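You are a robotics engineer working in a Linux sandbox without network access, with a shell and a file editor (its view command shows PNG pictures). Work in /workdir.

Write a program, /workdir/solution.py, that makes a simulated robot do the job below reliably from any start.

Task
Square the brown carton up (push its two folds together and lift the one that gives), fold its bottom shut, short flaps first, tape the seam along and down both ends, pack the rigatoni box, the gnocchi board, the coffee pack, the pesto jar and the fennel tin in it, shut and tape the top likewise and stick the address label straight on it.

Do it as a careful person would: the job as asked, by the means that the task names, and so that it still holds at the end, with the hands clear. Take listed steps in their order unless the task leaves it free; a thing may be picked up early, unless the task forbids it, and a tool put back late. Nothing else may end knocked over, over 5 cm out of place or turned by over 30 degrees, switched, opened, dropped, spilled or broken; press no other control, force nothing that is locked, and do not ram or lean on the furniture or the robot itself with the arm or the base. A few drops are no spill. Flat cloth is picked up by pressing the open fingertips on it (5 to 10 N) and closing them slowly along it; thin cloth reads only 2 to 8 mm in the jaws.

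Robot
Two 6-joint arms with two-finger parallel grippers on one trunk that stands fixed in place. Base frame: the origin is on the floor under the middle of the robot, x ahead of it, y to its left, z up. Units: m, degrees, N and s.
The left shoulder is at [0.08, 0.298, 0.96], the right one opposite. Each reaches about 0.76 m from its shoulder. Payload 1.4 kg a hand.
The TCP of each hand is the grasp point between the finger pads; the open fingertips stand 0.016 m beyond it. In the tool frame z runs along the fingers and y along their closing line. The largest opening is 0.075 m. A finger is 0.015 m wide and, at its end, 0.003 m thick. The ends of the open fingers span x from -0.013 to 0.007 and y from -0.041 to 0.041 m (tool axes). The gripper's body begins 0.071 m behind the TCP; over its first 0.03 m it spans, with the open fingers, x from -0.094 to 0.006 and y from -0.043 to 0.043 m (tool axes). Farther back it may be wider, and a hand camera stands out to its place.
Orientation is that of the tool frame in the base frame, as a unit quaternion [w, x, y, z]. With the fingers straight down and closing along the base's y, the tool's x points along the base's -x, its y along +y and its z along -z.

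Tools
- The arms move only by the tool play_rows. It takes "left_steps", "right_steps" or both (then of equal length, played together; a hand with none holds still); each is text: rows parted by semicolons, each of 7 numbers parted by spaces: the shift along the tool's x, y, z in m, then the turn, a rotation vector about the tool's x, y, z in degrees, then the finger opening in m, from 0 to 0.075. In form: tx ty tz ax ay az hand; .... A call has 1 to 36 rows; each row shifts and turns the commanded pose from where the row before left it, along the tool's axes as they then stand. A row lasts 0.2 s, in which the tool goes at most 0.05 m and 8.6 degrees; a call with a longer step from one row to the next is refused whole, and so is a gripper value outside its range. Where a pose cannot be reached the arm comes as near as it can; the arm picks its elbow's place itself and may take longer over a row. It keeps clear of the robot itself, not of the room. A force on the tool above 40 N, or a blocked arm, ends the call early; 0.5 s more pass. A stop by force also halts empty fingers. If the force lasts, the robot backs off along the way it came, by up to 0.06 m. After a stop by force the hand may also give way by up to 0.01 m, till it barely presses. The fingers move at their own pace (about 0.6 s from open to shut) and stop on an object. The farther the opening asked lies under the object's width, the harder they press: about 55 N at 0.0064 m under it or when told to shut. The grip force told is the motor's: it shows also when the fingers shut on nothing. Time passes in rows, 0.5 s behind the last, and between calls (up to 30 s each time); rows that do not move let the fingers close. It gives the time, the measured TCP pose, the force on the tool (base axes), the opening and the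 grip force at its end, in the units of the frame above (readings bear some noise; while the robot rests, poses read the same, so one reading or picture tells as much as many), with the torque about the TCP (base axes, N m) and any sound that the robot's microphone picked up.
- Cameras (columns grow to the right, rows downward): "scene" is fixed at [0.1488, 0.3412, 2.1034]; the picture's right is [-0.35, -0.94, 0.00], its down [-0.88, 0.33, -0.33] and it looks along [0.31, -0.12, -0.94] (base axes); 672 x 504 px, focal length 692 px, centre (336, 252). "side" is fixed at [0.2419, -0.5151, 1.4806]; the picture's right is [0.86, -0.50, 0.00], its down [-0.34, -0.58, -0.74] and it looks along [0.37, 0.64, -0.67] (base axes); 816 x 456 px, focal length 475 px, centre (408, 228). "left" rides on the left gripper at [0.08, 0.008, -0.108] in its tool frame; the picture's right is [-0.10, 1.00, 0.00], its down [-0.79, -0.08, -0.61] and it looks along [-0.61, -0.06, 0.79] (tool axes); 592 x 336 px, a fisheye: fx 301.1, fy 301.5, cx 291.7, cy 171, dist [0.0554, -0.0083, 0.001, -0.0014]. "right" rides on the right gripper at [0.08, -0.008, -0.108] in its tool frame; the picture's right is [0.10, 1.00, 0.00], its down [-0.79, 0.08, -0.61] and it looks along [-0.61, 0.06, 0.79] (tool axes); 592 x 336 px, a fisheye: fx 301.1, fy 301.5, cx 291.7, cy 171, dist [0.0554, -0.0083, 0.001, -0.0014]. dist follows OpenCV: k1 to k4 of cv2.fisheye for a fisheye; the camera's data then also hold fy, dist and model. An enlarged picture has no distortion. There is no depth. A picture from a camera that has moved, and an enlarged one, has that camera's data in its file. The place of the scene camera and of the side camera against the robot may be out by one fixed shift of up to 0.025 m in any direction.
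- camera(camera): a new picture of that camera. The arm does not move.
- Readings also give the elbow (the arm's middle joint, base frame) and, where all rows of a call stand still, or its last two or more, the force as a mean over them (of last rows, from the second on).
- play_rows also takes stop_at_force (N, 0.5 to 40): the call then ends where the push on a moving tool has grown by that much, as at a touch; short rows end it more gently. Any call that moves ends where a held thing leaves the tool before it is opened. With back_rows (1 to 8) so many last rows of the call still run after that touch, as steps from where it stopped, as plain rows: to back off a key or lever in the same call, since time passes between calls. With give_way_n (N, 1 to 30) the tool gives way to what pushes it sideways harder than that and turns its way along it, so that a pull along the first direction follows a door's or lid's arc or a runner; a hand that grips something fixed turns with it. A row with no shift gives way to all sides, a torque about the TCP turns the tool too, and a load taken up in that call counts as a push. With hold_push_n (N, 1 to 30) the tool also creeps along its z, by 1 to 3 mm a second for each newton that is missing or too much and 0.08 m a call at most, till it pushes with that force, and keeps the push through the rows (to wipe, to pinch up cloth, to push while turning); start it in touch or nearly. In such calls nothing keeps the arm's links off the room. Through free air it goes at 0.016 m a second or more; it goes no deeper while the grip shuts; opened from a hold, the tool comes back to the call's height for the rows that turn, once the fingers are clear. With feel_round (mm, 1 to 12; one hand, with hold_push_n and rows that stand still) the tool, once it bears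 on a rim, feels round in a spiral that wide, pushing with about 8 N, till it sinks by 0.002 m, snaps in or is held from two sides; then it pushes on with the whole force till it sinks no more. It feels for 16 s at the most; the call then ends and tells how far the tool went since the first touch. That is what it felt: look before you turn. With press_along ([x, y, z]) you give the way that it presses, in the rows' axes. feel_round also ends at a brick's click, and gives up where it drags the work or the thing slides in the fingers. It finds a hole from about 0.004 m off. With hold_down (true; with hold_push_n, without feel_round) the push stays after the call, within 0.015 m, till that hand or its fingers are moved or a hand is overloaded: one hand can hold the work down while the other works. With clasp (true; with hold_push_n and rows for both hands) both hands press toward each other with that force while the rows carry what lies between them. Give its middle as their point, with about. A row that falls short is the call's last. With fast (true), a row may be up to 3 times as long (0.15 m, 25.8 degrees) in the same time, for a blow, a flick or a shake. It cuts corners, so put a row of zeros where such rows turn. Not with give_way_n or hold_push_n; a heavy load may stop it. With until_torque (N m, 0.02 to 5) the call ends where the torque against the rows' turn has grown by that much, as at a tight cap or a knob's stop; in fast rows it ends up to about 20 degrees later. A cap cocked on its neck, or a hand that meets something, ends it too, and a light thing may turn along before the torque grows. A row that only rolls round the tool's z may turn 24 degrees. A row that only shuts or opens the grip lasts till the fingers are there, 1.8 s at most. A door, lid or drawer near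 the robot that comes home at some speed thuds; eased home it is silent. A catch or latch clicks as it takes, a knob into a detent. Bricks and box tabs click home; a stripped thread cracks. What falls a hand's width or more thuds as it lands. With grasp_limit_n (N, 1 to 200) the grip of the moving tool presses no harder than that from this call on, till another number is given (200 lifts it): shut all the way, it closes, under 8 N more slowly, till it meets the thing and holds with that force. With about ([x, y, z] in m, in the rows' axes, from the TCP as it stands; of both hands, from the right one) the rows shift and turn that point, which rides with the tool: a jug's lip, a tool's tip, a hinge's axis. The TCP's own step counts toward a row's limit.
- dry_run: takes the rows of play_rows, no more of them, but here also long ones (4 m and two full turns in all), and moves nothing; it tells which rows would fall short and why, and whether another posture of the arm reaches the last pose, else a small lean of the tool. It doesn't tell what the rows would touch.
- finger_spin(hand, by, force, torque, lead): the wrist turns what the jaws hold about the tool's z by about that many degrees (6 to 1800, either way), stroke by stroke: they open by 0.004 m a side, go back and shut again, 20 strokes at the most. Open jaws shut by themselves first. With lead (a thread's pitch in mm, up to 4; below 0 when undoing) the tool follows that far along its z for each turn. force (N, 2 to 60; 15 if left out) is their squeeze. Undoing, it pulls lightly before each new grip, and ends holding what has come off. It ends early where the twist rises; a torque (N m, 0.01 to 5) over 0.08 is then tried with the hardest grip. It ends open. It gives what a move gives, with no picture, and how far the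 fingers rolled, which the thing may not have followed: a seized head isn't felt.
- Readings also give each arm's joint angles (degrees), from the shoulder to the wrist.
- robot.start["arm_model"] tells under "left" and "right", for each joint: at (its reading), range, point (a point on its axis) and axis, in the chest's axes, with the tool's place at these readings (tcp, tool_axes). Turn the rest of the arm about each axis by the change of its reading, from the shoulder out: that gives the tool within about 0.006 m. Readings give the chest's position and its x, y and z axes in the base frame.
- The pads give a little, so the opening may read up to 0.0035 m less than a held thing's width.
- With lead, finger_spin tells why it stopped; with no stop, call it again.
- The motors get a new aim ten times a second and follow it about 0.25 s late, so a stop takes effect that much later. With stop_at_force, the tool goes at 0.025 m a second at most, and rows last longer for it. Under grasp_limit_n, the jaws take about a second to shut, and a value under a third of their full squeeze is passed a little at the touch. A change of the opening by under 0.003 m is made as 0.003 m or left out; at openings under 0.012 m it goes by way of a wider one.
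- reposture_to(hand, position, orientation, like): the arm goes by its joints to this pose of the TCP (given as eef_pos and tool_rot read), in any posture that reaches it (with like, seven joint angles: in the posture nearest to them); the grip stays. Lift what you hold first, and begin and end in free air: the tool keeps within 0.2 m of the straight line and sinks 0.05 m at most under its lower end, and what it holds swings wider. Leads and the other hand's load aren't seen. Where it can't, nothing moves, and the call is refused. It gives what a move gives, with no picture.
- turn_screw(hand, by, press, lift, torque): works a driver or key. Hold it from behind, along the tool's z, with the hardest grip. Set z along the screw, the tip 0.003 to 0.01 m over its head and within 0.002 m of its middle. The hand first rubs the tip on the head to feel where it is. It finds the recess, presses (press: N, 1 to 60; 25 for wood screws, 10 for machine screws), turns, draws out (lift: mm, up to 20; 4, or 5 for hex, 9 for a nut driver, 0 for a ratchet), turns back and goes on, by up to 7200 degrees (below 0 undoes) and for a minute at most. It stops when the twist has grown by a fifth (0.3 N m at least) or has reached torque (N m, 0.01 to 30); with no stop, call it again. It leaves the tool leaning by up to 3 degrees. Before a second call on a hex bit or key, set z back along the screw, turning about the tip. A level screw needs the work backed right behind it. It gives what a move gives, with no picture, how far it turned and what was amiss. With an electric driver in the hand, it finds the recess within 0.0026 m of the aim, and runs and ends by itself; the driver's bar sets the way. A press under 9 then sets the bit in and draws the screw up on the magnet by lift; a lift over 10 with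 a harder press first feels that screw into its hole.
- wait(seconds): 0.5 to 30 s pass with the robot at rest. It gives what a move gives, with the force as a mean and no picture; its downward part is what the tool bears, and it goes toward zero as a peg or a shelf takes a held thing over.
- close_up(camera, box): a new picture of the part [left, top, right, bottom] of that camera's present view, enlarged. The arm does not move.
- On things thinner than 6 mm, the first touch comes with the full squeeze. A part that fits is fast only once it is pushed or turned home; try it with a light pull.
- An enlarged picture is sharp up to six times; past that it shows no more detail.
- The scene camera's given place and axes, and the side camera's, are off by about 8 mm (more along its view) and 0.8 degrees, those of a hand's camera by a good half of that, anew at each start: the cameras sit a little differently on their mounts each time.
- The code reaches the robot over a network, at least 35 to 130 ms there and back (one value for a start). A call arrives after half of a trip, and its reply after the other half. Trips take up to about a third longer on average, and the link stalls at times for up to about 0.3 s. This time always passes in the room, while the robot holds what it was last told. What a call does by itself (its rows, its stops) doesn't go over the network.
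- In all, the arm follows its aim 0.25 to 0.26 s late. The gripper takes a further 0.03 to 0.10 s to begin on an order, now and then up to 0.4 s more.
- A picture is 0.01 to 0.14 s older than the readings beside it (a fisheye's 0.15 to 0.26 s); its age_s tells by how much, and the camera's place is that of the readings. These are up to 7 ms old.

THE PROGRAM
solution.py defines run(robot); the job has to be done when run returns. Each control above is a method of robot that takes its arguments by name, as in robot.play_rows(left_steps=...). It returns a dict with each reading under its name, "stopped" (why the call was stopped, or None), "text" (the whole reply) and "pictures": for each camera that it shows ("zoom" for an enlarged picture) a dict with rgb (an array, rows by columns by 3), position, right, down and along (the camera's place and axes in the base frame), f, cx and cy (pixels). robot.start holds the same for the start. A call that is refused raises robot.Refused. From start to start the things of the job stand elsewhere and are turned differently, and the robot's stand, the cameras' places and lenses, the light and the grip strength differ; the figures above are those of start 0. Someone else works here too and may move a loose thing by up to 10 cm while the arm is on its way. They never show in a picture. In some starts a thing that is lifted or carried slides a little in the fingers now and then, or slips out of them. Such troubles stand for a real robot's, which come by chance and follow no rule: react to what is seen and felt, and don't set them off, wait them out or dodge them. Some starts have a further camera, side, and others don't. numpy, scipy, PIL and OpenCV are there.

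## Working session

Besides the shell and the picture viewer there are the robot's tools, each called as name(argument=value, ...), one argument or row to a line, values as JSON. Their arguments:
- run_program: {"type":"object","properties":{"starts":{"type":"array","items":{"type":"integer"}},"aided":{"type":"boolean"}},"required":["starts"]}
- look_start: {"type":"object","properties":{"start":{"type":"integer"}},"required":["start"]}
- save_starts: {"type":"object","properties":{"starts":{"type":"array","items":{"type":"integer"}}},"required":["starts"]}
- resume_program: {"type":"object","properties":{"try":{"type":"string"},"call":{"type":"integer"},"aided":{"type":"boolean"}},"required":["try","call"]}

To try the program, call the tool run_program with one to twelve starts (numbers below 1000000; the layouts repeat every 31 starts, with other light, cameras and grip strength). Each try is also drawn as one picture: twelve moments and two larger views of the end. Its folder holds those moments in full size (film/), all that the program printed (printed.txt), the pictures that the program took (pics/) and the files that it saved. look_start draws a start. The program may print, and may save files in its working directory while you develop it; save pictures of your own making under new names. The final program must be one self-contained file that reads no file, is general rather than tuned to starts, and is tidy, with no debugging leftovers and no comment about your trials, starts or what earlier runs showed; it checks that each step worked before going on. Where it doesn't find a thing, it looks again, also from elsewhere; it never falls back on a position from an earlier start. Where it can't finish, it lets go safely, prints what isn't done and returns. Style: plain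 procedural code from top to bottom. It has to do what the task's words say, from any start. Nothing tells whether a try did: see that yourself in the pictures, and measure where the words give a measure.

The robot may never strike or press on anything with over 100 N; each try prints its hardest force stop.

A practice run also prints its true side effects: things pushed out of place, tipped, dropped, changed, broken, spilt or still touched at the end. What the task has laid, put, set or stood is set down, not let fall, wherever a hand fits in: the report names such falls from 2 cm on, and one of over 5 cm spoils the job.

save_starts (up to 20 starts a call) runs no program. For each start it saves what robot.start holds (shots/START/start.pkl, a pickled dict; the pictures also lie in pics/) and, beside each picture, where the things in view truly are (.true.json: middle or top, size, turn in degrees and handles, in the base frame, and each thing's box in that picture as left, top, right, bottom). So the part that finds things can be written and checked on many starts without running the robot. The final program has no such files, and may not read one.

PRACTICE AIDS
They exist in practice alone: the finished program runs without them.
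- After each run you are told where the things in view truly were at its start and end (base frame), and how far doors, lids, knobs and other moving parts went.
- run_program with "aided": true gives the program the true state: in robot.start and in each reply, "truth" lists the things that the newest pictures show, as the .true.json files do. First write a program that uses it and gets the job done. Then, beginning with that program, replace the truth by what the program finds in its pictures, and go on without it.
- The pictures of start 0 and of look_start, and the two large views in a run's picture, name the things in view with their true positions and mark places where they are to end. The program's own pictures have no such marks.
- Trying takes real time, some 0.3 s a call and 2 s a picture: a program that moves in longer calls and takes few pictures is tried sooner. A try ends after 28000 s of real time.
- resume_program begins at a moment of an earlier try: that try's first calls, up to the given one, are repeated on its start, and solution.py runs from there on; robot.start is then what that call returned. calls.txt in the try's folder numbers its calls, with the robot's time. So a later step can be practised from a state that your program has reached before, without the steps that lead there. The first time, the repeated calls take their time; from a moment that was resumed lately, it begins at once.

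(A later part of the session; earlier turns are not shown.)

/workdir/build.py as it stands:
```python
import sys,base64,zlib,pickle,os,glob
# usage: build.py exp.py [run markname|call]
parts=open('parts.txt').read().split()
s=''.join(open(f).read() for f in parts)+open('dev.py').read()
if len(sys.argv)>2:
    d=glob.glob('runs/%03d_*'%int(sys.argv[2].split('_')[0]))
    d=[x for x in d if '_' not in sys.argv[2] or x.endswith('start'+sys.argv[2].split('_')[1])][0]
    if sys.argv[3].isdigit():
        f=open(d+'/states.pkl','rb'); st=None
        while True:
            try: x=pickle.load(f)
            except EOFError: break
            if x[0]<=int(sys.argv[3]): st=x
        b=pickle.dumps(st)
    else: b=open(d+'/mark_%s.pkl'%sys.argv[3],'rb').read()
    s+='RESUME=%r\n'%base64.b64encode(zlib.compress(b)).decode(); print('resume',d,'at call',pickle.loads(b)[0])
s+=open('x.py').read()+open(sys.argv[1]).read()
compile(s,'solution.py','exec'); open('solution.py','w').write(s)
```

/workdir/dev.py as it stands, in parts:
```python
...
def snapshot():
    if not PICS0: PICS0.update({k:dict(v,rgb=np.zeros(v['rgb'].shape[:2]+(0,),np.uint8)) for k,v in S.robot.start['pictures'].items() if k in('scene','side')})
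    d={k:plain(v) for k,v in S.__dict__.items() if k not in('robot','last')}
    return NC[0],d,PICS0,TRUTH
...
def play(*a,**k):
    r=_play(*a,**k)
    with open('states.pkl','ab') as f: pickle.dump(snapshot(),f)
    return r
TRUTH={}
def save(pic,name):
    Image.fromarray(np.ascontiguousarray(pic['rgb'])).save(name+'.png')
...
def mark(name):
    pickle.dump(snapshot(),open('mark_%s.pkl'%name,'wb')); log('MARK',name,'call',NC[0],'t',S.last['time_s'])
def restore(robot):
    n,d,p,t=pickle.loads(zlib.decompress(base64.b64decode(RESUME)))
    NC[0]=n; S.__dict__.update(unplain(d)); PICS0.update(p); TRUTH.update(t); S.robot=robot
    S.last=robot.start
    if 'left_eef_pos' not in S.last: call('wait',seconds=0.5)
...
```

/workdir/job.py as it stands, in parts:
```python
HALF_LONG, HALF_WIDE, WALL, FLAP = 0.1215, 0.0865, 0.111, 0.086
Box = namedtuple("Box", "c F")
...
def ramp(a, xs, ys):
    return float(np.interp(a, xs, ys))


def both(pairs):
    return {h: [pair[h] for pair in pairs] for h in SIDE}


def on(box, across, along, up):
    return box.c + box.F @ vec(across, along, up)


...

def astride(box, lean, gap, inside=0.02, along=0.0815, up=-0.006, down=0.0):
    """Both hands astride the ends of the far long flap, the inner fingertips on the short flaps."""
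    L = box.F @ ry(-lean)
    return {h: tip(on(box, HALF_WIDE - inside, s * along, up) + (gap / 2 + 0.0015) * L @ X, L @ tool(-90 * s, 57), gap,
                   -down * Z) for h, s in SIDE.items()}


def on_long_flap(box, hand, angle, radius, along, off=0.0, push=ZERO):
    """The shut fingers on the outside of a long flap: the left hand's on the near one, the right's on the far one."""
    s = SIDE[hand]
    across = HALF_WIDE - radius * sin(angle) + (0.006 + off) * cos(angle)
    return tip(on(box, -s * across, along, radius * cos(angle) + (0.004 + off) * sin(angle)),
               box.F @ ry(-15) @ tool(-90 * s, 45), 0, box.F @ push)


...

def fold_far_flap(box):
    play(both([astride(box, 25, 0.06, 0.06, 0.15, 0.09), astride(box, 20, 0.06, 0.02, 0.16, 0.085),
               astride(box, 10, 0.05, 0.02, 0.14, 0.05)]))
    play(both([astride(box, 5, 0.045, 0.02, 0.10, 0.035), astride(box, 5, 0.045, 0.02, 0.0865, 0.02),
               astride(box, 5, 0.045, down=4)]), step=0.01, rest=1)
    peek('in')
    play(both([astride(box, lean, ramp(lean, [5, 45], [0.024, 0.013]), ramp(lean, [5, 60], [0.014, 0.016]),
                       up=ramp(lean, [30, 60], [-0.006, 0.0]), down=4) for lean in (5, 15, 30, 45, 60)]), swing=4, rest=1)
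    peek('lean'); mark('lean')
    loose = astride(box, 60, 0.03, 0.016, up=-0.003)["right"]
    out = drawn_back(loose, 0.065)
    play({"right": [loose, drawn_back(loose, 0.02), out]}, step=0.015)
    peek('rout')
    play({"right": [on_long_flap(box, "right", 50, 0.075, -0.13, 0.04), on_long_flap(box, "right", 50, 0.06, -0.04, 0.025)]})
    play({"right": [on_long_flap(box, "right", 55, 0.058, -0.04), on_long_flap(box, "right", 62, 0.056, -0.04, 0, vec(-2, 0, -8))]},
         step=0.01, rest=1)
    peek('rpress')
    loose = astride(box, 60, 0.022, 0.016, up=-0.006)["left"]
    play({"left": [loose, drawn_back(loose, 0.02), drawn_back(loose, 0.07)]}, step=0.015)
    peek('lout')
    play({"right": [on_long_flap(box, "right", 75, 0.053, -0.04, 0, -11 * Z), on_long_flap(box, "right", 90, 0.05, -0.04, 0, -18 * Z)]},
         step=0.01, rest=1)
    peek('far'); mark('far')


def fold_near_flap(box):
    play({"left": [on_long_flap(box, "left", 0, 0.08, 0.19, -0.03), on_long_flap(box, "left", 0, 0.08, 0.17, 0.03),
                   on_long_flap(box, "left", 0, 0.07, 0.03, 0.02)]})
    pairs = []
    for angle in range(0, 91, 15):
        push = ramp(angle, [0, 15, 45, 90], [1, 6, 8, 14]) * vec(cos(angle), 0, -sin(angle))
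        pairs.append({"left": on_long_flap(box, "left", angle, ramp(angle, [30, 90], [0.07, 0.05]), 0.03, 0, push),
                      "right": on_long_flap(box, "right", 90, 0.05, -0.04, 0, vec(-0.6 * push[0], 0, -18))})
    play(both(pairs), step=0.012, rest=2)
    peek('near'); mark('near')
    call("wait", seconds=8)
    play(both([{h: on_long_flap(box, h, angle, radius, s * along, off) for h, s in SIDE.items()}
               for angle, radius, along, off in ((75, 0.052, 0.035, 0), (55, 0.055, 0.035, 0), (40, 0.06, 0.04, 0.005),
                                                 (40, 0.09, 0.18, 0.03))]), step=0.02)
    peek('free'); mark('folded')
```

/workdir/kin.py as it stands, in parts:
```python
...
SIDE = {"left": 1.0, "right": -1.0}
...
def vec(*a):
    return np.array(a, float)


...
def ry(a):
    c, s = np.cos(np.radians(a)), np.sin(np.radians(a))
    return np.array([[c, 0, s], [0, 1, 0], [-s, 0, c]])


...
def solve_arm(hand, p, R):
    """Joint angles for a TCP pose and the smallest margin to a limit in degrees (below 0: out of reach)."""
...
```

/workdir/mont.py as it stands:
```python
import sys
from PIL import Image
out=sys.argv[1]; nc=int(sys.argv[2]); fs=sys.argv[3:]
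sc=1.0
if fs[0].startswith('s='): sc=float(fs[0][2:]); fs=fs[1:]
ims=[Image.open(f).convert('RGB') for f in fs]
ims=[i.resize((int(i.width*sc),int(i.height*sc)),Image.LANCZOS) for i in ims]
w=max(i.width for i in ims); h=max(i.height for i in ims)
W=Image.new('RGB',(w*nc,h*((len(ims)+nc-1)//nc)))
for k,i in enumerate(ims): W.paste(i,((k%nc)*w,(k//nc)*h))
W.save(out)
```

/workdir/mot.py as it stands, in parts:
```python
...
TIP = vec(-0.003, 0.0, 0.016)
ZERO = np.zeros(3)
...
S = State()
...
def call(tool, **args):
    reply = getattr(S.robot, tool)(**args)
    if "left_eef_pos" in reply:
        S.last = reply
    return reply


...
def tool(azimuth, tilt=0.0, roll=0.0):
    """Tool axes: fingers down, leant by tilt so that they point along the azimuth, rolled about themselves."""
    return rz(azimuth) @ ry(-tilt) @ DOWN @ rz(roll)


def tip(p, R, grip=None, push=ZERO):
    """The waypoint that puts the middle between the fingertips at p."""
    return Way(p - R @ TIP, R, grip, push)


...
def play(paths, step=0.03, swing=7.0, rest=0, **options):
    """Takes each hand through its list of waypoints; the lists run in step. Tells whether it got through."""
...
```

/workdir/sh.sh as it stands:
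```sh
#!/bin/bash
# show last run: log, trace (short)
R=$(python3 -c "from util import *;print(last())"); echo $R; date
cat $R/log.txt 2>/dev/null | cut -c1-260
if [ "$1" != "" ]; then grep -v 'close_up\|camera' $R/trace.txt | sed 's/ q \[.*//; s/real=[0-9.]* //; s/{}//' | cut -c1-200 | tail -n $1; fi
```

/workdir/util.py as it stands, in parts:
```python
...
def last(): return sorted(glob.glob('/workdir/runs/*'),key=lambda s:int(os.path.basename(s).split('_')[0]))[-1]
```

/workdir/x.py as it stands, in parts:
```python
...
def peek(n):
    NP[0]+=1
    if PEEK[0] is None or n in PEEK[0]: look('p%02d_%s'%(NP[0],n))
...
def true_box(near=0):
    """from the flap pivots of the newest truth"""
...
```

```bash
cd /workdir && ./sh.sh 40 | grep -v play_rows | cut -c1-230; R=runs/040_start9; python3 mont.py v/m.png 3 s=0.9 $R/p0[1-6]*.png
```

```text
/workdir/runs/040_start9
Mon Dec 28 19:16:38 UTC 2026
box [ 0.422  -0.0385  0.937 ] 4.6 b
p01_in bbf=-1.5 bw=92.3 fbf=-1.4 lbf=105.3 ltf=0.0 lw=87.7 rbf=100.3 rtf=-0.0 rw=87.7 {'centre': [0.336, -0.042, 0.881], 'yaw': -86.0, 'tilt': 90}
p02_lean bbf=51.6 bw=91.1 fbf=-1.4 lbf=92.5 ltf=0.0 lw=88.9 rbf=93.2 rtf=-0.0 rw=88.9 {'centre': [0.328, -0.046, 0.881], 'yaw': -85.0, 'tilt': 90}
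MARK lean call 39 t 67.5
p03_rout bbf=51.5 bw=92.3 fbf=-1.4 lbf=89.8 ltf=0.0 lw=87.7 rbf=88.9 rtf=-0.0 rw=87.7 {'centre': [0.318, -0.045, 0.885], 'yaw': -90.0, 'tilt': 90}
p04_rpress bbf=51.8 bw=90.6 fbf=-1.4 lbf=90.0 ltf=0.0 lw=89.4 rbf=87.8 rtf=-0.0 rw=89.4 {'centre': [0.316, -0.044, 0.881], 'yaw': -92.0, 'tilt': 90}
p05_lout bbf=41.4 bw=90.3 fbf=-1.4 lbf=87.9 ltf=0.0 lw=89.7 rbf=86.9 rtf=-0.0 rw=89.7 {'centre': [0.286, 0.005, 0.881], 'yaw': -90.0, 'tilt': 88}
p06_far bbf=41.9 btf=-0.5 bw=89.6 fbf=-1.4 lbf=88.1 ltf=0.0 lw=90.4 rbf=86.1 rtf=-0.0 rw=90.4 {'centre': [0.274, 0.01, 0.881], 'yaw': -92.0, 'tilt': 90}
MARK far call 48 t 79.9
p07_near bbf=3.3 btf=-0.7 bw=91.7 fbf=-1.3 lbf=65.9 ltf=-3.6 lw=88.2 rbf=76.2 rtf=-0.0 rw=88.2 {'centre': [0.214, -0.13, 0.873], 'yaw': -84.0, 'tilt': 86}
MARK near call 51 t 88.1
p08_free bbf=1.7 btf=-0.7 bw=92.0 fbf=-1.3 lbf=66.0 ltf=-1.4 lw=88.0 rbf=76.0 rtf=-0.0 rw=88.3 {'centre': [0.207, 0.045, 0.909], 'yaw': -84.0, 'tilt': 77}
MARK folded call 54 t 100.5
box [0.2805 0.041  0.982 ] 6.3 b
    l cmd [0.503 0.108 0.992] err [ 0.  2. -1.] rot [ 0. -0.  0.] ff [0. 0. 0.] F [-6.  0. -2.] w 0.0500
    r cmd [ 0.525 -0.171  0.992] err [0. 2. 3.] rot [ 0. -0.  0.] ff [0. 0. 0.] F [-10.   2.  -4.] w 0.0503
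    l cmd [0.506 0.05  0.933] err [-1. -0. -0.] rot [-0.  0.  0.] ff [ 0.  0. -4.] F [-3.  0.  4.] w 0.0451
    r cmd [ 0.519 -0.113  0.933] err [-1.  0.  2.] rot [ 0.  0. -0.] ff [ 0.  0. -4.] F [-4. -2.  5.] w 0.0455
    l cmd [0.49  0.049 0.944] err [-1. -1. -1.] rot [-1.  1. -0.] ff [ 0.  0. -4.] F [ 0. -1.  6.] w 0.0126
    r cmd [ 0.503 -0.114  0.944] err [-2.  0. -2.] rot [ 0.  1. -0.] ff [ 0.  0. -4.] F [ 3. -1.  4.] w 0.0129
    r cmd [ 0.481 -0.17   0.966] err [-0.  1.  1.] rot [-0.  0. -0.] ff [0. 0. 0.] F [ 5. -0. -2.] w 0.0300
    r cmd [ 0.485 -0.074  0.998] err [-3.  1.  3.] rot [0. 0. 0.] ff [0. 0. 0.] F [-2. -1.  0.] w 0.0000
    r cmd [ 0.465 -0.075  0.967] err [-0. -2. -6.] rot [-1.  0. -0.] ff [-2. -0. -8.] F [4. 2. 5.] w 0.0000
    l cmd [0.454 0.105 0.961] err [-0. -1. -3.] rot [-0.  1.  0.] ff [0. 0. 0.] F [ 4. -3. -1.] w 0.0218
    r cmd [ 0.462 -0.075  0.941] err [ -8. -19. -24.] rot [-6.  3. -2.] ff [  0.   0. -18.] F [-0.  0.  4.] w 0.0000
    l cmd [ 0.307 -0.018  1.007] err [ 0.  4. -5.] rot [ 1.  0. -0.] ff [0. 0. 0.] F [-3.  4. -4.] w 0.0026
    l cmd [ 0.383 -0.012  0.941] err [-12. -11.   6.] rot [-5.  5.  1.] ff [  0.   0. -14.] F [ 3.  2. 23.] w 0.0030
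    r cmd [ 0.462 -0.075  0.941] err [-18. -25. -30.] rot [-7.  6. -3.] ff [ -0.  -0. -18.] F [-5. -1. -1.] w 0.0000
52 wait t=97.1 {'seconds': 8}
    l cmd [0.352 0.136 1.028] err [ 2.  1. -6.] rot [1. 1. 0.] ff [0. 0. 0.] F [-1. -1. -4.] w 0.0026
    r cmd [ 0.492 -0.213  1.028] err [1. 1. 3.] rot [-0. -0. -0.] ff [0. 0. 0.] F [-7.  1. -4.] w 0.0000
```

View /workdir/v/m.png

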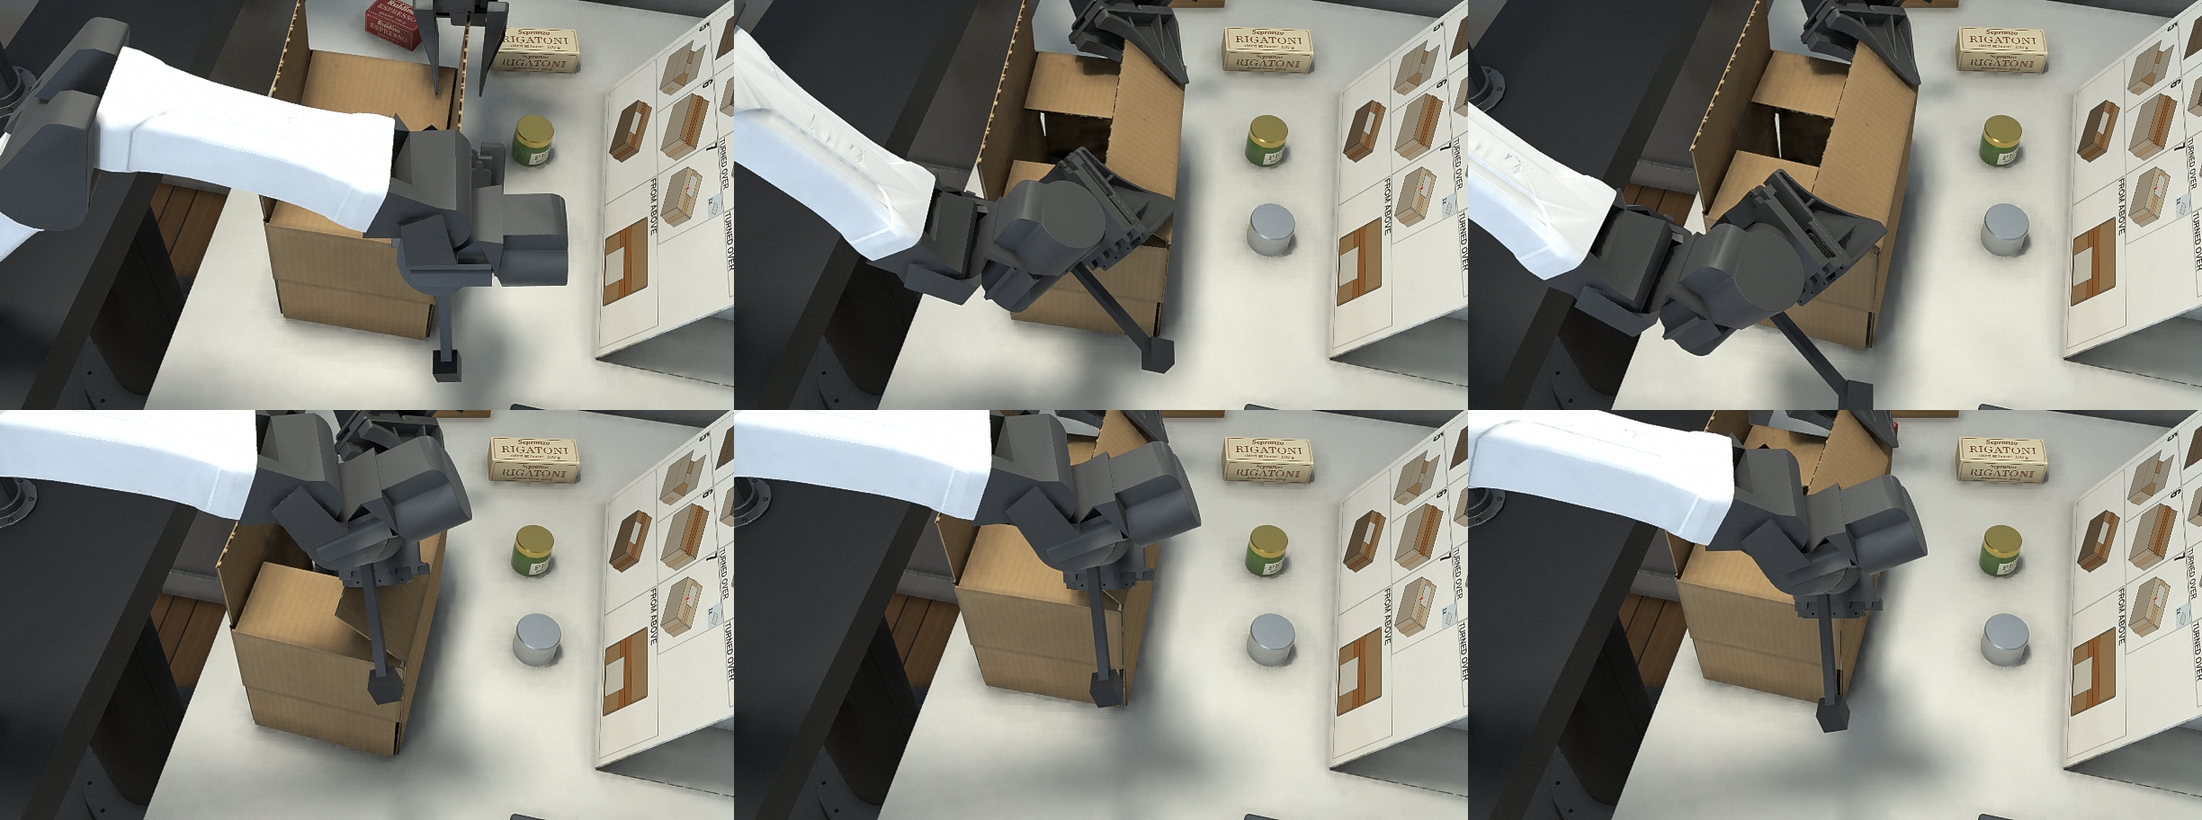

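```bash
cd /workdir && python3 - <<'E'
s=open('job.py').read()
a=s.index('def astride('); b=s.index('def on_long_flap(')
s=s[:a]+'''def astride(box, lean, gap, out, along=0.0815, aside=0.0, down=0.0):
    """Both hands astride the ends of the far long flap, with the fingertips so far out from its hinge."""
    L = box.F @ ry(-lean)
    return {h: tip(on(box, HALF_WIDE, s * along, 0) + L @ vec(aside, 0, out), L @ tool(-90 * s, 57), gap, -down * Z)
            for h, s in SIDE.items()}


'''+s[b:]
a=s.index('def fold_far_flap('); b=s.index('def fold_near_flap(')
s=s[:a]+'''def lean_far_flap(box):
    play(both([astride(box, 25, 0.06, 0.105, 0.15, 0.01), astride(box, 20, 0.06, 0.085, 0.16, 0.035),
               astride(box, 10, 0.05, 0.05, 0.14, 0.012)]))
    play(both([astride(box, 5, 0.045, 0.035, 0.10, 0.005), astride(box, 5, 0.045, 0.02, 0.0865, 0.004),
               astride(box, 5, 0.045, -0.004, aside=0.003, down=4)]), step=0.01, rest=1)
    play(both([astride(box, lean, ramp(lean, [5, 45], [0.024, 0.013]), ramp(lean, [5, 30, 60, 80], [-0.004, 0.0, 0.014, 0.022]),
                       down=4) for lean in (5, 15, 30, 45, 60, 70, 80)]), swing=4, rest=1)
    peek('lean'); mark('lean')
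    call("wait", seconds=8)
    play(both([astride(box, lean, 0.013, 0.022) for lean in (65, 48)]), swing=4, rest=1)
    peek('back')
    play(both([astride(box, 45, 0.022, 0.024), astride(box, 45, 0.036, 0.034), astride(box, 45, 0.036, 0.04)]), step=0.006)
    peek('open')
    play(both([astride(box, 45, 0.036, 0.045, 0.14), astride(box, 30, 0.036, 0.08, 0.2)]), step=0.02)
    peek('out'); mark('out')


def fold_far_flap(box):
    play({"right": [on_long_flap(box, "right", 35, 0.08, -0.16, 0.04), on_long_flap(box, "right", 35, 0.065, -0.035, 0.025)]})
    play({"right": [on_long_flap(box, "right", angle, ramp(angle, [35, 90], [0.062, 0.052]), -0.035, 0,
                                 -ramp(angle, [35, 70, 85, 90], [0, 7, 9, 18]) * Z) for angle in (35, 50, 65, 75, 85, 90)]},
         step=0.01, rest=1)
    peek('far'); mark('far')


'''+s[b:]
s=s.replace('''on_long_flap(box, "left", 0, 0.08, 0.19, -0.03), ''','').replace('90, 0.05, -0.04, 0, vec','90, 0.052, -0.035, 0, vec')
open('job.py','w').write(s)
E
cat > e23.py <<'E'
def run(robot):
    restore(robot); S.point={'left':TIP,'right':TIP}; S.into=ZERO
    lean_far_flap(true_box()); box=true_box()
    fold_far_flap(box); fold_near_flap(box); true_box()
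E
python3 build.py e23.py 28 c120
```

```text
resume runs/028_start9 at call 32
```

resume_program(
  try="028_start9",
  call=32,
  aided=true,
)

```text
start 9: the program ran to its end; ended at 111 s after 24 calls; force stops 1, the hardest at 51 N; side effects: pp carton is still touched; pp carton back bottom is still touched; picture: runs/041_start9/film.png
truly, at the start (base frame, m): brown carton middle [0.41, -0.045, 0.742], turned -90.0 degrees; rigatoni box middle [0.591, 0.324, 0.761], turned 10.0 degrees; brown carton inside top [0.36, -0.045, 0.828], turned -90.0 degrees; gnocchi board middle [0.455, 0.44, 0.748], turned 12.0 degrees; coffee pack middle [0.386, 0.341, 0.76], turned -20.0 degrees; pesto jar middle [0.605, 0.144, 0.766], turned 67.0 degrees; fennel tin middle [0.623, 0.008, 0.76], turned -145.0 degrees; address label middle [0.635, -0.3, 0.815], turned -90.0 degrees; red tape gun middle [0.439, -0.466, 0.769], turned 10.0 degrees; brown carton right bottom flap middle [0.315, -0.25, 0.745], turned to -0.0 degrees (shut 90.0, open 0.0); brown carton back bottom flap middle [0.311, -0.215, 0.752], turned to 0.0 degrees (shut 90.0, open 0.0); brown carton left bottom flap middle [0.315, -0.01, 0.749], turned to 0.0 degrees (shut 90.0, open 0.0); brown carton right wall middle [0.41, -0.25, 0.745], turned to 2.0 degrees (shut 90.0, open 0.0); brown carton left wall middle [0.41, -0.01, 0.749], turned to 2.0 degrees (shut 90.0, open 0.0); brown carton back wall middle [0.41, -0.215, 0.752], turned to 178.0 degrees (shut 90.0, open 0.0); brown carton front bottom flap middle [0.311, -0.045, 0.742], turned to 0.0 degrees (shut 90.0, open 0.0)
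truly, at the end (base frame, m): brown carton middle [0.168, 0.154, 0.885], turned -82.0 degrees; rigatoni box middle [0.591, 0.324, 0.761], turned 10.0 degrees; brown carton inside top [0.238, 0.159, 0.956], turned -82.0 degrees; gnocchi board middle [0.455, 0.44, 0.748], turned 12.0 degrees; coffee pack middle [0.386, 0.341, 0.76], turned -20.0 degrees; pesto jar middle [0.605, 0.144, 0.766], turned 67.0 degrees; fennel tin middle [0.623, 0.008, 0.76], turned -145.0 degrees; address label middle [0.635, -0.3, 0.815], turned -90.0 degrees; brown carton back bottom flap middle [0.308, 0.174, 1.028], turned to -1.7 degrees (shut 90.0, open 0.0); brown carton left bottom flap middle [0.222, 0.245, 0.984], turned to 62.2 degrees (shut 90.0, open 0.0); brown carton back wall middle [0.333, 0.184, 0.933], turned to 86.8 degrees (shut 90.0, open 0.0); brown carton left wall middle [0.234, 0.289, 0.917], turned to 93.2 degrees (shut 90.0, open 0.0); brown carton front bottom flap middle [0.141, 0.144, 0.979], turned to -1.6 degrees (shut 90.0, open 0.0); brown carton right bottom flap middle [0.241, 0.078, 0.972], turned to 61.5 degrees (shut 90.0, open 0.0); brown carton left top flap middle [0.255, 0.313, 0.829], turned to -19.7 degrees (shut 90.0, open 0.0); brown carton back top flap middle [0.359, 0.194, 0.838], turned to -1.0 degrees (shut 90.0, open 0.0)
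truly, parts that move: brown carton right bottom flap turns from 90 (shut) to 0 (open) degrees: -0 at the start, -0 to 99.3 on the way, 61.5 at the end; brown carton back bottom flap turns from 90 (shut) to 0 (open) degrees: 0 at the start, -2.7 to 56.2 on the way, -1.7 at the end; brown carton left bottom flap turns from 90 (shut) to 0 (open) degrees: 0 at the start, 0 to 103.9 on the way, 62.2 at the end; brown carton right wall turns from 90 (shut) to 0 (open) degrees: 2 at the start, 2 to 90 on the way, 90 at the end; brown carton left wall turns from 90 (shut) to 0 (open) degrees: 2 at the start, 2 to 93.2 on the way, 93.2 at the end; brown carton back wall turns from 90 (shut) to 0 (open) degrees: 178 at the start, 86.8 to 178 on the way, 86.8 at the end; brown carton front bottom flap turns from 90 (shut) to 0 (open) degrees: 0 at the start, -1.6 to 0 on the way, -1.6 at the end; brown carton left top flap turns from 90 (shut) to 0 (open) degrees: 0 at the start, -19.7 to 0 on the way, -19.7 at the end
```

```bash
cd /workdir && ./sh.sh 40 | grep -v play_rows | cut -c1-200; R=$(ls -d runs/* | tail -1); python3 mont.py v/m.png 4 s=0.6 $R/p0*.png
```

```text
/workdir/runs/041_start9
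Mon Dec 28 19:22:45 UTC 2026
box [ 0.422  -0.0385  0.937 ] 4.6 b
p01_lean bbf=56.2 bw=92.1 fbf=-1.4 lbf=103.0 ltf=0.0 lw=87.9 rbf=92.7 rtf=-0.0 rw=87.9 {'centre': [0.336, -0.043, 0.881], 'yaw': -85.0, 'tilt': 85}
MARK lean call 38 t 67.7
p02_back bbf=38.3 bw=91.7 fbf=-1.4 lbf=88.2 ltf=0.0 lw=88.3 rbf=89.6 rtf=-0.0 rw=88.3 {'centre': [0.323, -0.044, 0.881], 'yaw': -85.0, 'tilt': 90}
p03_open bbf=30.4 bw=91.8 fbf=-1.4 lbf=86.9 ltf=0.0 lw=88.2 rbf=89.4 rtf=-0.0 rw=88.2 {'centre': [0.3, -0.044, 0.881], 'yaw': -86.0, 'tilt': 90}
LIMIT right before call 44 [ 0.4826 -0.2483  1.0157] [ -11.   21.   85.   69.   28. -118.] 0.3
p04_out bbf=20.3 btf=-1.1 bw=91.8 fbf=-1.3 lbf=83.1 ltf=0.0 lw=88.2 rbf=87.5 rtf=-0.0 rw=88.2 {'centre': [0.285, 0.078, 0.893], 'yaw': -83.0, 'tilt': 83}
MARK out call 45 t 83.2
box [0.366  0.078  0.9575] 6.9 b
p05_far bbf=22.6 btf=-0.9 bw=91.7 fbf=-1.3 lbf=79.7 ltf=0.0 lw=88.3 rbf=87.4 rw=88.3 {'centre': [0.271, 0.182, 0.881], 'yaw': -120.0, 'tilt': 90}
MARK far call 49 t 90.5
LIMIT left before call 50 [0.2202 0.2428 1.0487] [-13. -36. 119.  88.  43. -98.] 0.2
p06_near bbf=5.0 btf=-0.9 bw=90.0 fbf=-1.4 lbf=62.3 ltf=0.0 lw=90.0 rbf=61.8 rtf=15.1 rw=90.0 {'centre': [0.187, -0.039, 0.872], 'yaw': -83.0, 'tilt': 83}
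MARK near call 52 t 98.4
p07_free bbf=-1.7 btf=-1.0 bw=86.8 fbf=-1.6 lbf=62.2 ltf=-19.7 lw=93.2 rbf=61.5 rtf=15.1 rw=90.0 {'centre': [0.168, 0.154, 0.885], 'yaw': -82.0, 'tilt': 74}
MARK folded call 55 t 110.7
box [0.236  0.1635 0.962 ] 8.0 b
    l cmd [0.5   0.108 0.988] err [0. 1. 0.] rot [ 0. -0. -0.] ff [0. 0. 0.] F [-4.  0. -2.] w 0.0500
    r cmd [ 0.523 -0.171  0.988] err [1. 2. 3.] rot [ 0. -0.  0.] ff [0. 0. 0.] F [-9.  2. -3.] w 0.0503
    l cmd [0.505 0.05  0.933] err [-1. -0.  0.] rot [-0.  0. -0.] ff [ 0.  0. -4.] F [-1.  0.  5.] w 0.0451
    r cmd [ 0.518 -0.113  0.933] err [-1. -0.  2.] rot [ 0.  1. -0.] ff [ 0.  0. -4.] F [-7. -1.  4.] w 0.0455
    l cmd [0.48  0.048 0.941] err [ 9. -1. 18.] rot [-2. 10. -0.] ff [ 0.  0. -4.] F [-0.  0. 16.] w 0.0126
    r cmd [ 0.493 -0.115  0.941] err [10. -1. 17.] rot [-1. 10. -1.] ff [ 0.  0. -4.] F [-0. -1.  9.] w 0.0129
    !! stopped in row 20 (left hand): the force on the tool passed its limit at 51 N (the readings are from after the stop); the commanded pose is now the measured one ['stopped in row 20 (left hand):
39 wait t=76.7 {'seconds': 8}
    l cmd [0.485 0.048 0.952] err [ 1. -1. -5.] rot [-0.  1.  0.] ff [0. 0. 0.] F [ 0.  0. -1.] w 0.0129
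    r cmd [ 0.498 -0.114  0.952] err [-0. -0. -6.] rot [-0.  1. -0.] ff [0. 0. 0.] F [-2.  0.  2.] w 0.0133
    l cmd [0.474 0.047 0.965] err [ -0.  -0. -10.] rot [-0.  2. -0.] ff [0. 0. 0.] F [ 5. -2. -1.] w 0.0363
    r cmd [ 0.487 -0.115  0.965] err [ -2.   1. -11.] rot [0. 3. 0.] ff [0. 0. 0.] F [ 5. -0.  1.] w 0.0363
    l cmd [0.452 0.165 1.006] err [ -1.   3. -14.] rot [1. 3. 1.] ff [0. 0. 0.] F [-4. -1. -2.] w 0.0363
    r cmd [ 0.484 -0.234  1.006] err [ -1.   1. -12.] rot [ 0.  4. -0.] ff [0. 0. 0.] F [-6.  3. -2.] w 0.0363
    r cmd [0.444 0.052 1.027] err [ -2.  -3. -12.] rot [-0.  4.  0.] ff [0. 0. 0.] F [-6. -3. -4.] w 0.0000
    r cmd [0.404 0.047 0.962] err [-19. -25. -38.] rot [-7.  8. -3.] ff [  0.   0. -18.] F [3. 0. 2.] w 0.0000
    l cmd [0.251 0.094 1.028] err [23. -6. 17.] rot [-0. -6. -2.] ff [0. 0. 0.] F [2. 6. 4.] w 0.0030
    l cmd [0.326 0.103 0.962] err [  2. -26.  23.] rot [-9.  2. -1.] ff [  0.   0. -14.] F [-2. -2. 33.] w 0.0030
    r cmd [0.404 0.047 0.962] err [-17. -28. -39.] rot [-8.  8. -3.] ff [ -0.  -0. -18.] F [-1. -3. -1.] w 0.0000
53 wait t=107.3 {'seconds': 8}
    l cmd [0.289 0.25  1.048] err [ 6.  1. -2.] rot [1. 2. 0.] ff [0. 0. 0.] F [2. 2. 0.] w 0.0026
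    r cmd [ 0.443 -0.094  1.048] err [  1.  -3. -10.] rot [-0.  4. -0.] ff [0. 0. 0.] F [-5.  0. -3.] w 0.0000
```

View /workdir/v/m.png

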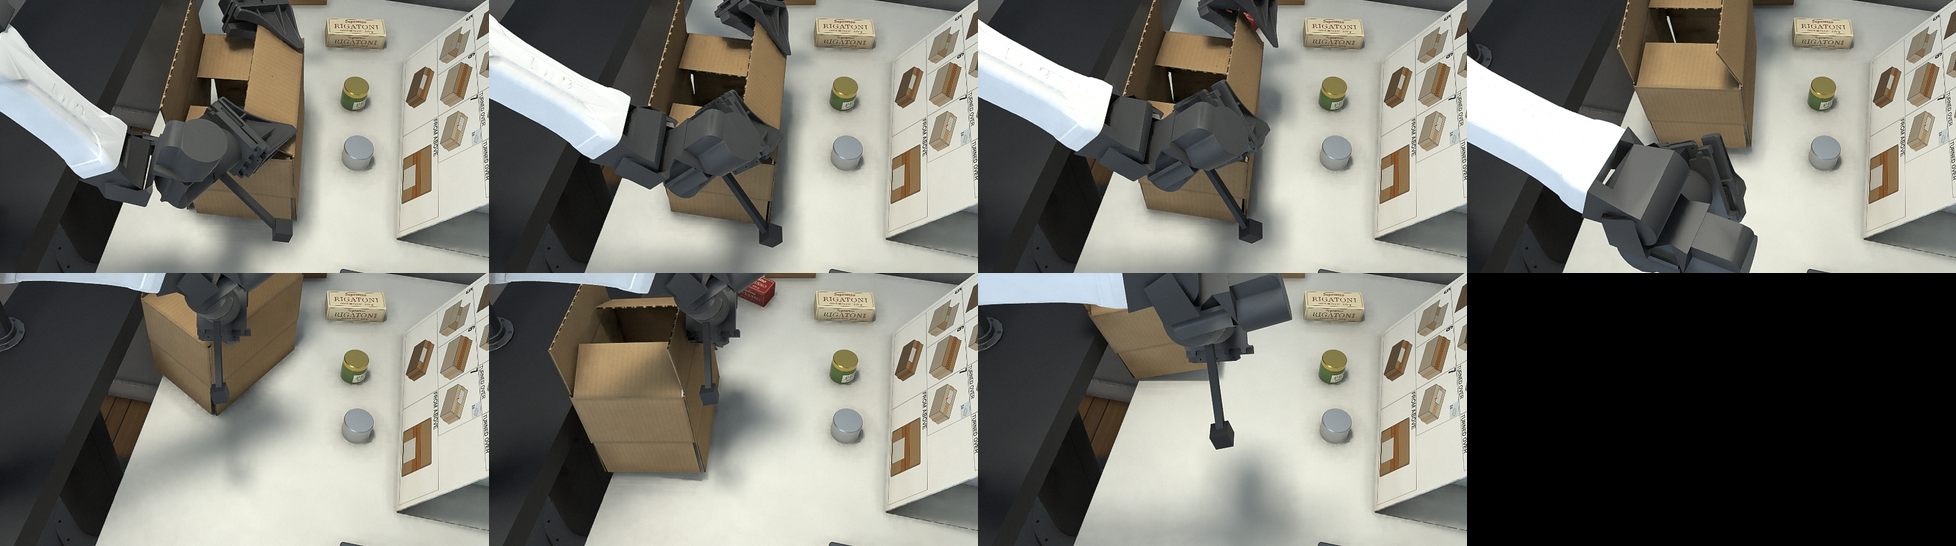

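```bash
cd /workdir && python3 - <<'E'
s=open('job.py').read()
a=s.index('    play(both([astride(box, lean, ramp(lean, [5, 45]'); b=s.index('def fold_far_flap(')
s=s[:a]+'''    play(both([astride(box, lean, gap, out, down=4) for lean, gap, out in
               ((5, 0.024, -0.004), (15, 0.02, -0.003), (30, 0.015, 0.0), (45, 0.005, 0.008), (45, 0.005, 0.008))]), swing=4, rest=2)
    peek('half')
    play(both([astride(box, lean, 0.005, out, down=3) for lean, out in ((55, 0.014), (65, 0.02), (73, 0.024))]), swing=4, rest=1)
    peek('lean'); mark('lean')
    call("wait", seconds=8)
    play(both([astride(box, lean, gap, 0.024) for lean, gap in ((60, 0.005), (45, 0.005), (36, 0.02))]), swing=4, rest=2)
    peek('back')
    play(both([astride(box, 35, 0.035, 0.032), astride(box, 35, 0.05, 0.042), astride(box, 35, 0.07, 0.052)]), step=0.006, rest=1)
    peek('open')
    play(both([astride(box, 35, 0.07, 0.055, 0.14), astride(box, 40, 0.07, 0.08, 0.2)]), step=0.02)
    peek('out'); mark('out')


'''+s[b:]
open('job.py','w').write(s)
s=open('dev.py').read()
s=s.replace('''    with open('states.pkl','ab') as f: pickle.dump(snapshot(),f)
    return r''','''    with open('states.pkl','ab') as f: pickle.dump(snapshot(),f)
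    if not r and STRICT[0]: peek('STOP'); raise SystemError('stopped')
    return r
STRICT=[True]''')
open('dev.py','w').write(s)
E
cat > e23.py <<'E'
def run(robot):
    restore(robot); S.point={'left':TIP,'right':TIP}; S.into=ZERO
    lean_far_flap(true_box()); box=true_box()
    if abs(box.c[1]+0.04)<0.04: fold_far_flap(box); fold_near_flap(box); true_box()
E
python3 build.py e23.py 28 c120
cat > rs.sh <<'E'
#!/bin/bash
# summary of last run + montage: rs.sh ntrace cols scale [glob]
cd /workdir; ./sh.sh ${1:-0} | grep -v play_rows | sed "s/'centre': //; s/'yaw': //; s/'tilt': //; s/ [lrbf]tf=-\?[01]\.[0-9]//g; s/ bw=[0-9.]*//; s/ rw=[0-9.]*//" | cut -c1-170
R=$(python3 -c "from util import *;print(last())"); python3 mont.py v/m.png ${2:-4} s=${3:-0.6} $R/${4:-p[0-9]*.png}
E
chmod +x rs.sh
```

```text
resume runs/028_start9 at call 32
```

resume_program(
  try="028_start9",
  call=32,
  aided=true,
)

```text
start 9: the program crashed; ended at 70 s after 8 calls; force stops 0; side effects: pp carton back is still touched; pp carton back bottom is still touched; pp carton right bottom is still touched; pp carton left bottom is still touched; picture: runs/042_start9/film.png
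truly, at the start (base frame, m): brown carton middle [0.41, -0.045, 0.742], turned -90.0 degrees; rigatoni box middle [0.591, 0.324, 0.761], turned 10.0 degrees; brown carton inside top [0.36, -0.045, 0.828], turned -90.0 degrees; gnocchi board middle [0.455, 0.44, 0.748], turned 12.0 degrees; coffee pack middle [0.386, 0.341, 0.76], turned -20.0 degrees; pesto jar middle [0.605, 0.144, 0.766], turned 67.0 degrees; fennel tin middle [0.623, 0.008, 0.76], turned -145.0 degrees; address label middle [0.635, -0.3, 0.815], turned -90.0 degrees; red tape gun middle [0.439, -0.466, 0.769], turned 10.0 degrees; brown carton right bottom flap middle [0.315, -0.25, 0.745], turned to -0.0 degrees (shut 90.0, open 0.0); brown carton back bottom flap middle [0.311, -0.215, 0.752], turned to 0.0 degrees (shut 90.0, open 0.0); brown carton left bottom flap middle [0.315, -0.01, 0.749], turned to 0.0 degrees (shut 90.0, open 0.0); brown carton right wall middle [0.41, -0.25, 0.745], turned to 2.0 degrees (shut 90.0, open 0.0); brown carton left wall middle [0.41, -0.01, 0.749], turned to 2.0 degrees (shut 90.0, open 0.0); brown carton back wall middle [0.41, -0.215, 0.752], turned to 178.0 degrees (shut 90.0, open 0.0); brown carton front bottom flap middle [0.311, -0.045, 0.742], turned to 0.0 degrees (shut 90.0, open 0.0)
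truly, at the end (base frame, m): brown carton middle [0.324, -0.042, 0.881], turned -86.0 degrees; rigatoni box middle [0.591, 0.324, 0.761], turned 10.0 degrees; brown carton inside top [0.41, -0.036, 0.932], turned -86.0 degrees; gnocchi board middle [0.455, 0.44, 0.748], turned 12.0 degrees; coffee pack middle [0.386, 0.341, 0.76], turned -20.0 degrees; pesto jar middle [0.605, 0.144, 0.766], turned 67.0 degrees; fennel tin middle [0.623, 0.008, 0.76], turned -145.0 degrees; address label middle [0.635, -0.3, 0.815], turned -90.0 degrees; brown carton right bottom flap middle [0.418, -0.117, 0.934], turned to 90.6 degrees (shut 90.0, open 0.0); brown carton left bottom flap middle [0.403, 0.04, 0.934], turned to 90.0 degrees (shut 90.0, open 0.0); brown carton back bottom flap middle [0.46, -0.037, 0.96], turned to 60.4 degrees (shut 90.0, open 0.0); brown carton right wall middle [0.421, -0.16, 0.883], turned to 88.2 degrees (shut 90.0, open 0.0); brown carton left wall middle [0.402, 0.083, 0.883], turned to 88.2 degrees (shut 90.0, open 0.0); brown carton back wall middle [0.498, -0.034, 0.884], turned to 91.8 degrees (shut 90.0, open 0.0); brown carton right top flap middle [0.422, -0.16, 0.788], turned to -0.0 degrees (shut 90.0, open 0.0); brown carton left top flap middle [0.403, 0.083, 0.788], turned to 0.0 degrees (shut 90.0, open 0.0)
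truly, parts that move: brown carton right bottom flap turns from 90 (shut) to 0 (open) degrees: -0 at the start, -0 to 101.7 on the way, 90.6 at the end; brown carton back bottom flap turns from 90 (shut) to 0 (open) degrees: 0 at the start, -1.7 to 60.4 on the way, 60.4 at the end; brown carton left bottom flap turns from 90 (shut) to 0 (open) degrees: 0 at the start, 0 to 106.2 on the way, 90 at the end; brown carton right wall turns from 90 (shut) to 0 (open) degrees: 2 at the start, 2 to 88.2 on the way, 88.2 at the end; brown carton left wall turns from 90 (shut) to 0 (open) degrees: 2 at the start, 2 to 88.2 on the way, 88.2 at the end; brown carton back wall turns from 90 (shut) to 0 (open) degrees: 178 at the start, 91.8 to 178 on the way, 91.8 at the end; brown carton front bottom flap turns from 90 (shut) to 0 (open) degrees: 0 at the start, -1.4 to 0 on the way, -1.4 at the end; brown carton left top flap turns from 90 (shut) to 0 (open) degrees: 0 at the start, 0 to 0 on the way, 0 at the end
Traceback (most recent call last):
  File "solution.py", line 465, in run
    lean_far_flap(true_box()); box=true_box()
    ~~~~~~~~~~~~~^^^^^^^^^^^^
  File "solution.py", line 324, in lean_far_flap
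    play(both([astride(box, lean, 0.005, out, down=3) for lean, out in ((55, 0.014), (65, 0.02), (73, 0.024))]), swing=4, rest=1)
    ~~~~^^^^^^^^^^^^^^^^^^^^^^^^^^^^^^^^^^^^^^^^^^^^^^^^^^^^^^^^^^^^^^^^^^^^^^^^^^^^^^^^^^^^^^^^^^^^^^^^^^^^^^^^^^^^^^^^^^^^^^^^^
  File "solution.py", line 395, in play
    if not r and STRICT[0]: peek('STOP'); raise SystemError('stopped')
                                          ^^^^^^^^^^^^^^^^^^^^^^^^^^^^
SystemError: stopped
```

```bash
cd /workdir && ./rs.sh 40
```

```text
/workdir/runs/042_start9
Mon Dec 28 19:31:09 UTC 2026
box [ 0.422  -0.0385  0.937 ] 4.6 b
p01_half bbf=41.5 fbf=-1.4 lbf=106.2 lw=88.1 rbf=101.7 {[0.326, -0.043, 0.881], -85.0, 89}
p02_STOP bbf=60.4 fbf=-1.4 lbf=90.3 lw=88.2 rbf=90.6 {[0.324, -0.042, 0.881], -86.0, 89}
    l cmd [0.5   0.108 0.988] err [0. 1. 0.] rot [ 0. -1.  0.] ff [0. 0. 0.] F [-1.  1. -0.] w 0.0500
    r cmd [ 0.523 -0.171  0.988] err [1. 2. 3.] rot [ 0. -1.  0.] ff [0. 0. 0.] F [-8.  2. -3.] w 0.0503
    l cmd [0.505 0.05  0.933] err [-0. -0. -0.] rot [-0.  0. -0.] ff [ 0.  0. -4.] F [-0. -0.  5.] w 0.0451
    r cmd [ 0.518 -0.113  0.933] err [-2.  0.  2.] rot [ 0.  1. -0.] ff [ 0.  0. -4.] F [-8. -1.  4.] w 0.0455
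    l cmd [0.496 0.049 0.943] err [-7. -0. -8.] rot [-1.  5.  0.] ff [ 0.  0. -4.] F [ 5. -0.  5.] w 0.0096
    r cmd [ 0.509 -0.113  0.943] err [-7.  0. -6.] rot [ 1.  4. -0.] ff [ 0.  0. -4.] F [ 5. -1.  3.] w 0.0081
    l cmd [0.479 0.048 0.944] err [3. 0. 1.] rot [-2.  9.  0.] ff [ 0.  0. -3.] F [-0.  3.  3.] w 0.0044
    r cmd [ 0.492 -0.115  0.944] err [ 3. -0. -0.] rot [-1.  9. -0.] ff [ 0.  0. -3.] F [-0. -1.  1.] w 0.0048
    !! stopped in row 8 (left hand): the held thing left the tool; the commanded pose is now the measured one ['stopped in row 8 (left hand): the held thing left the tool
```

View /workdir/v/m.png

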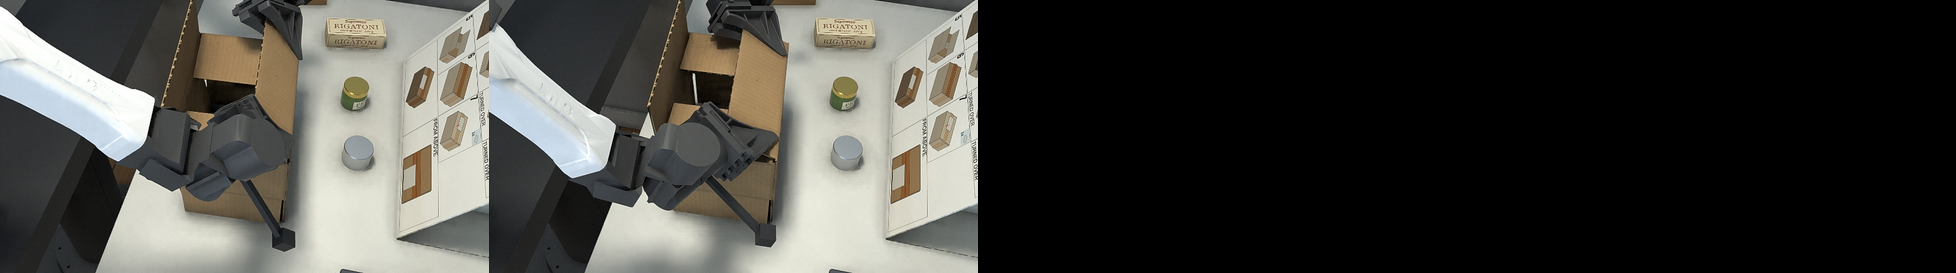

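```bash
cd /workdir && python3 - <<'E'
s=open('job.py').read()
a=s.index('def astride('); b=s.index('def on_long_flap(')
s=s[:a]+'''def astride(box, lean, gap, up, along=0.085, down=0.0):
    """Both hands astride the ends of the far long flap, with their inner fingertips over the short flaps."""
    L = box.F @ ry(-lean)
    return {h: tip(on(box, HALF_WIDE - 0.037 - 0.2 * max(up, 0), s * along, up) + (gap / 2 + 0.0015) * L @ X,
                   L @ tool(-90 * s, 60), gap, -down * Z) for h, s in SIDE.items()}


'''+s[b:]
a=s.index('def lean_far_flap('); b=s.index('def fold_far_flap(')
s=s[:a]+'''def lean_far_flap(box):
    """Holds the short flaps down and bends the far flap over them, so that it keeps them down."""
    play(both([astride(box, 25, 0.075, 0.075, 0.18), astride(box, 15, 0.075, 0.05, 0.14)]))
    play(both([astride(box, 15, 0.075, 0.035, 0.105), astride(box, 15, 0.075, 0.018, 0.09, 3),
               astride(box, 15, 0.075, -0.006, down=9)]), step=0.01, rest=1)
    peek('in')
    play(both([astride(box, lean, gap, ramp(lean, [15, 65], [-0.006, 0.001]), down=9)
               for lean, gap in ((30, 0.07), (45, 0.06), (60, 0.045), (64, 0.033), (65, 0.022), (65, 0.013))]),
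         step=0.006, swing=4, rest=2)
    peek('lean'); mark('lean')
    call("wait", seconds=8)
    play(both([astride(box, 65, 0.025, 0.001, down=7), astride(box, 62, 0.045, 0.001, down=5),
               astride(box, 55, 0.075, 0.0, down=3), astride(box, 50, 0.075, 0.014)]), step=0.006, swing=4, rest=1)
    peek('open')
    play(both([astride(box, 50, 0.075, 0.018, 0.14), astride(box, 45, 0.075, 0.06, 0.2)]), step=0.02)
    peek('out'); mark('out')


'''+s[b:]
open('job.py','w').write(s)
E
python3 - <<'E'
import os,sys; os.chdir('/workdir'); sys.path.insert(0,'.')
from util import *
for z in (0.937,0.854):
  for c in ((0.42,-0.04),(0.42,-0.12),(0.48,-0.12),(0.36,-0.12)):
    box=Box(vec(*c,z),np.eye(3))
    print(z,c,[[int(solve_arm(h,*w[h][:2])[1]) for h in SIDE] for w in (astride(box,25,.075,.075,.18),astride(box,15,.075,.05,.14),astride(box,15,.075,-.006),astride(box,65,.013,0),astride(box,45,.075,.06,.2))])
E
python3 build.py e23.py 28 c120
```

```text
0.937 (0.42, -0.04) [[29, 10], [31, 23], [35, 29], [35, 31], [28, 3]]
0.937 (0.42, -0.12) [[36, -14], [37, -1], [41, 16], [39, 19], [38, -29]]
0.937 (0.48, -0.12) [[35, -22], [35, -21], [39, 17], [42, 20], [37, -19]]
0.937 (0.36, -0.12) [[38, -21], [39, -4], [44, 14], [32, 16], [41, -41]]
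0.854 (0.42, -0.04) [[29, 10], [31, 23], [35, 29], [17, 21], [28, 3]]
0.854 (0.42, -0.12) [[36, -14], [37, 0], [41, 16], [21, 19], [38, -29]]
0.854 (0.48, -0.12) [[35, -8], [35, 3], [39, 17], [30, 20], [37, -19]]
0.854 (0.36, -0.12) [[38, -21], [39, -4], [44, 14], [12, 16], [34, -41]]
resume runs/028_start9 at call 32
```

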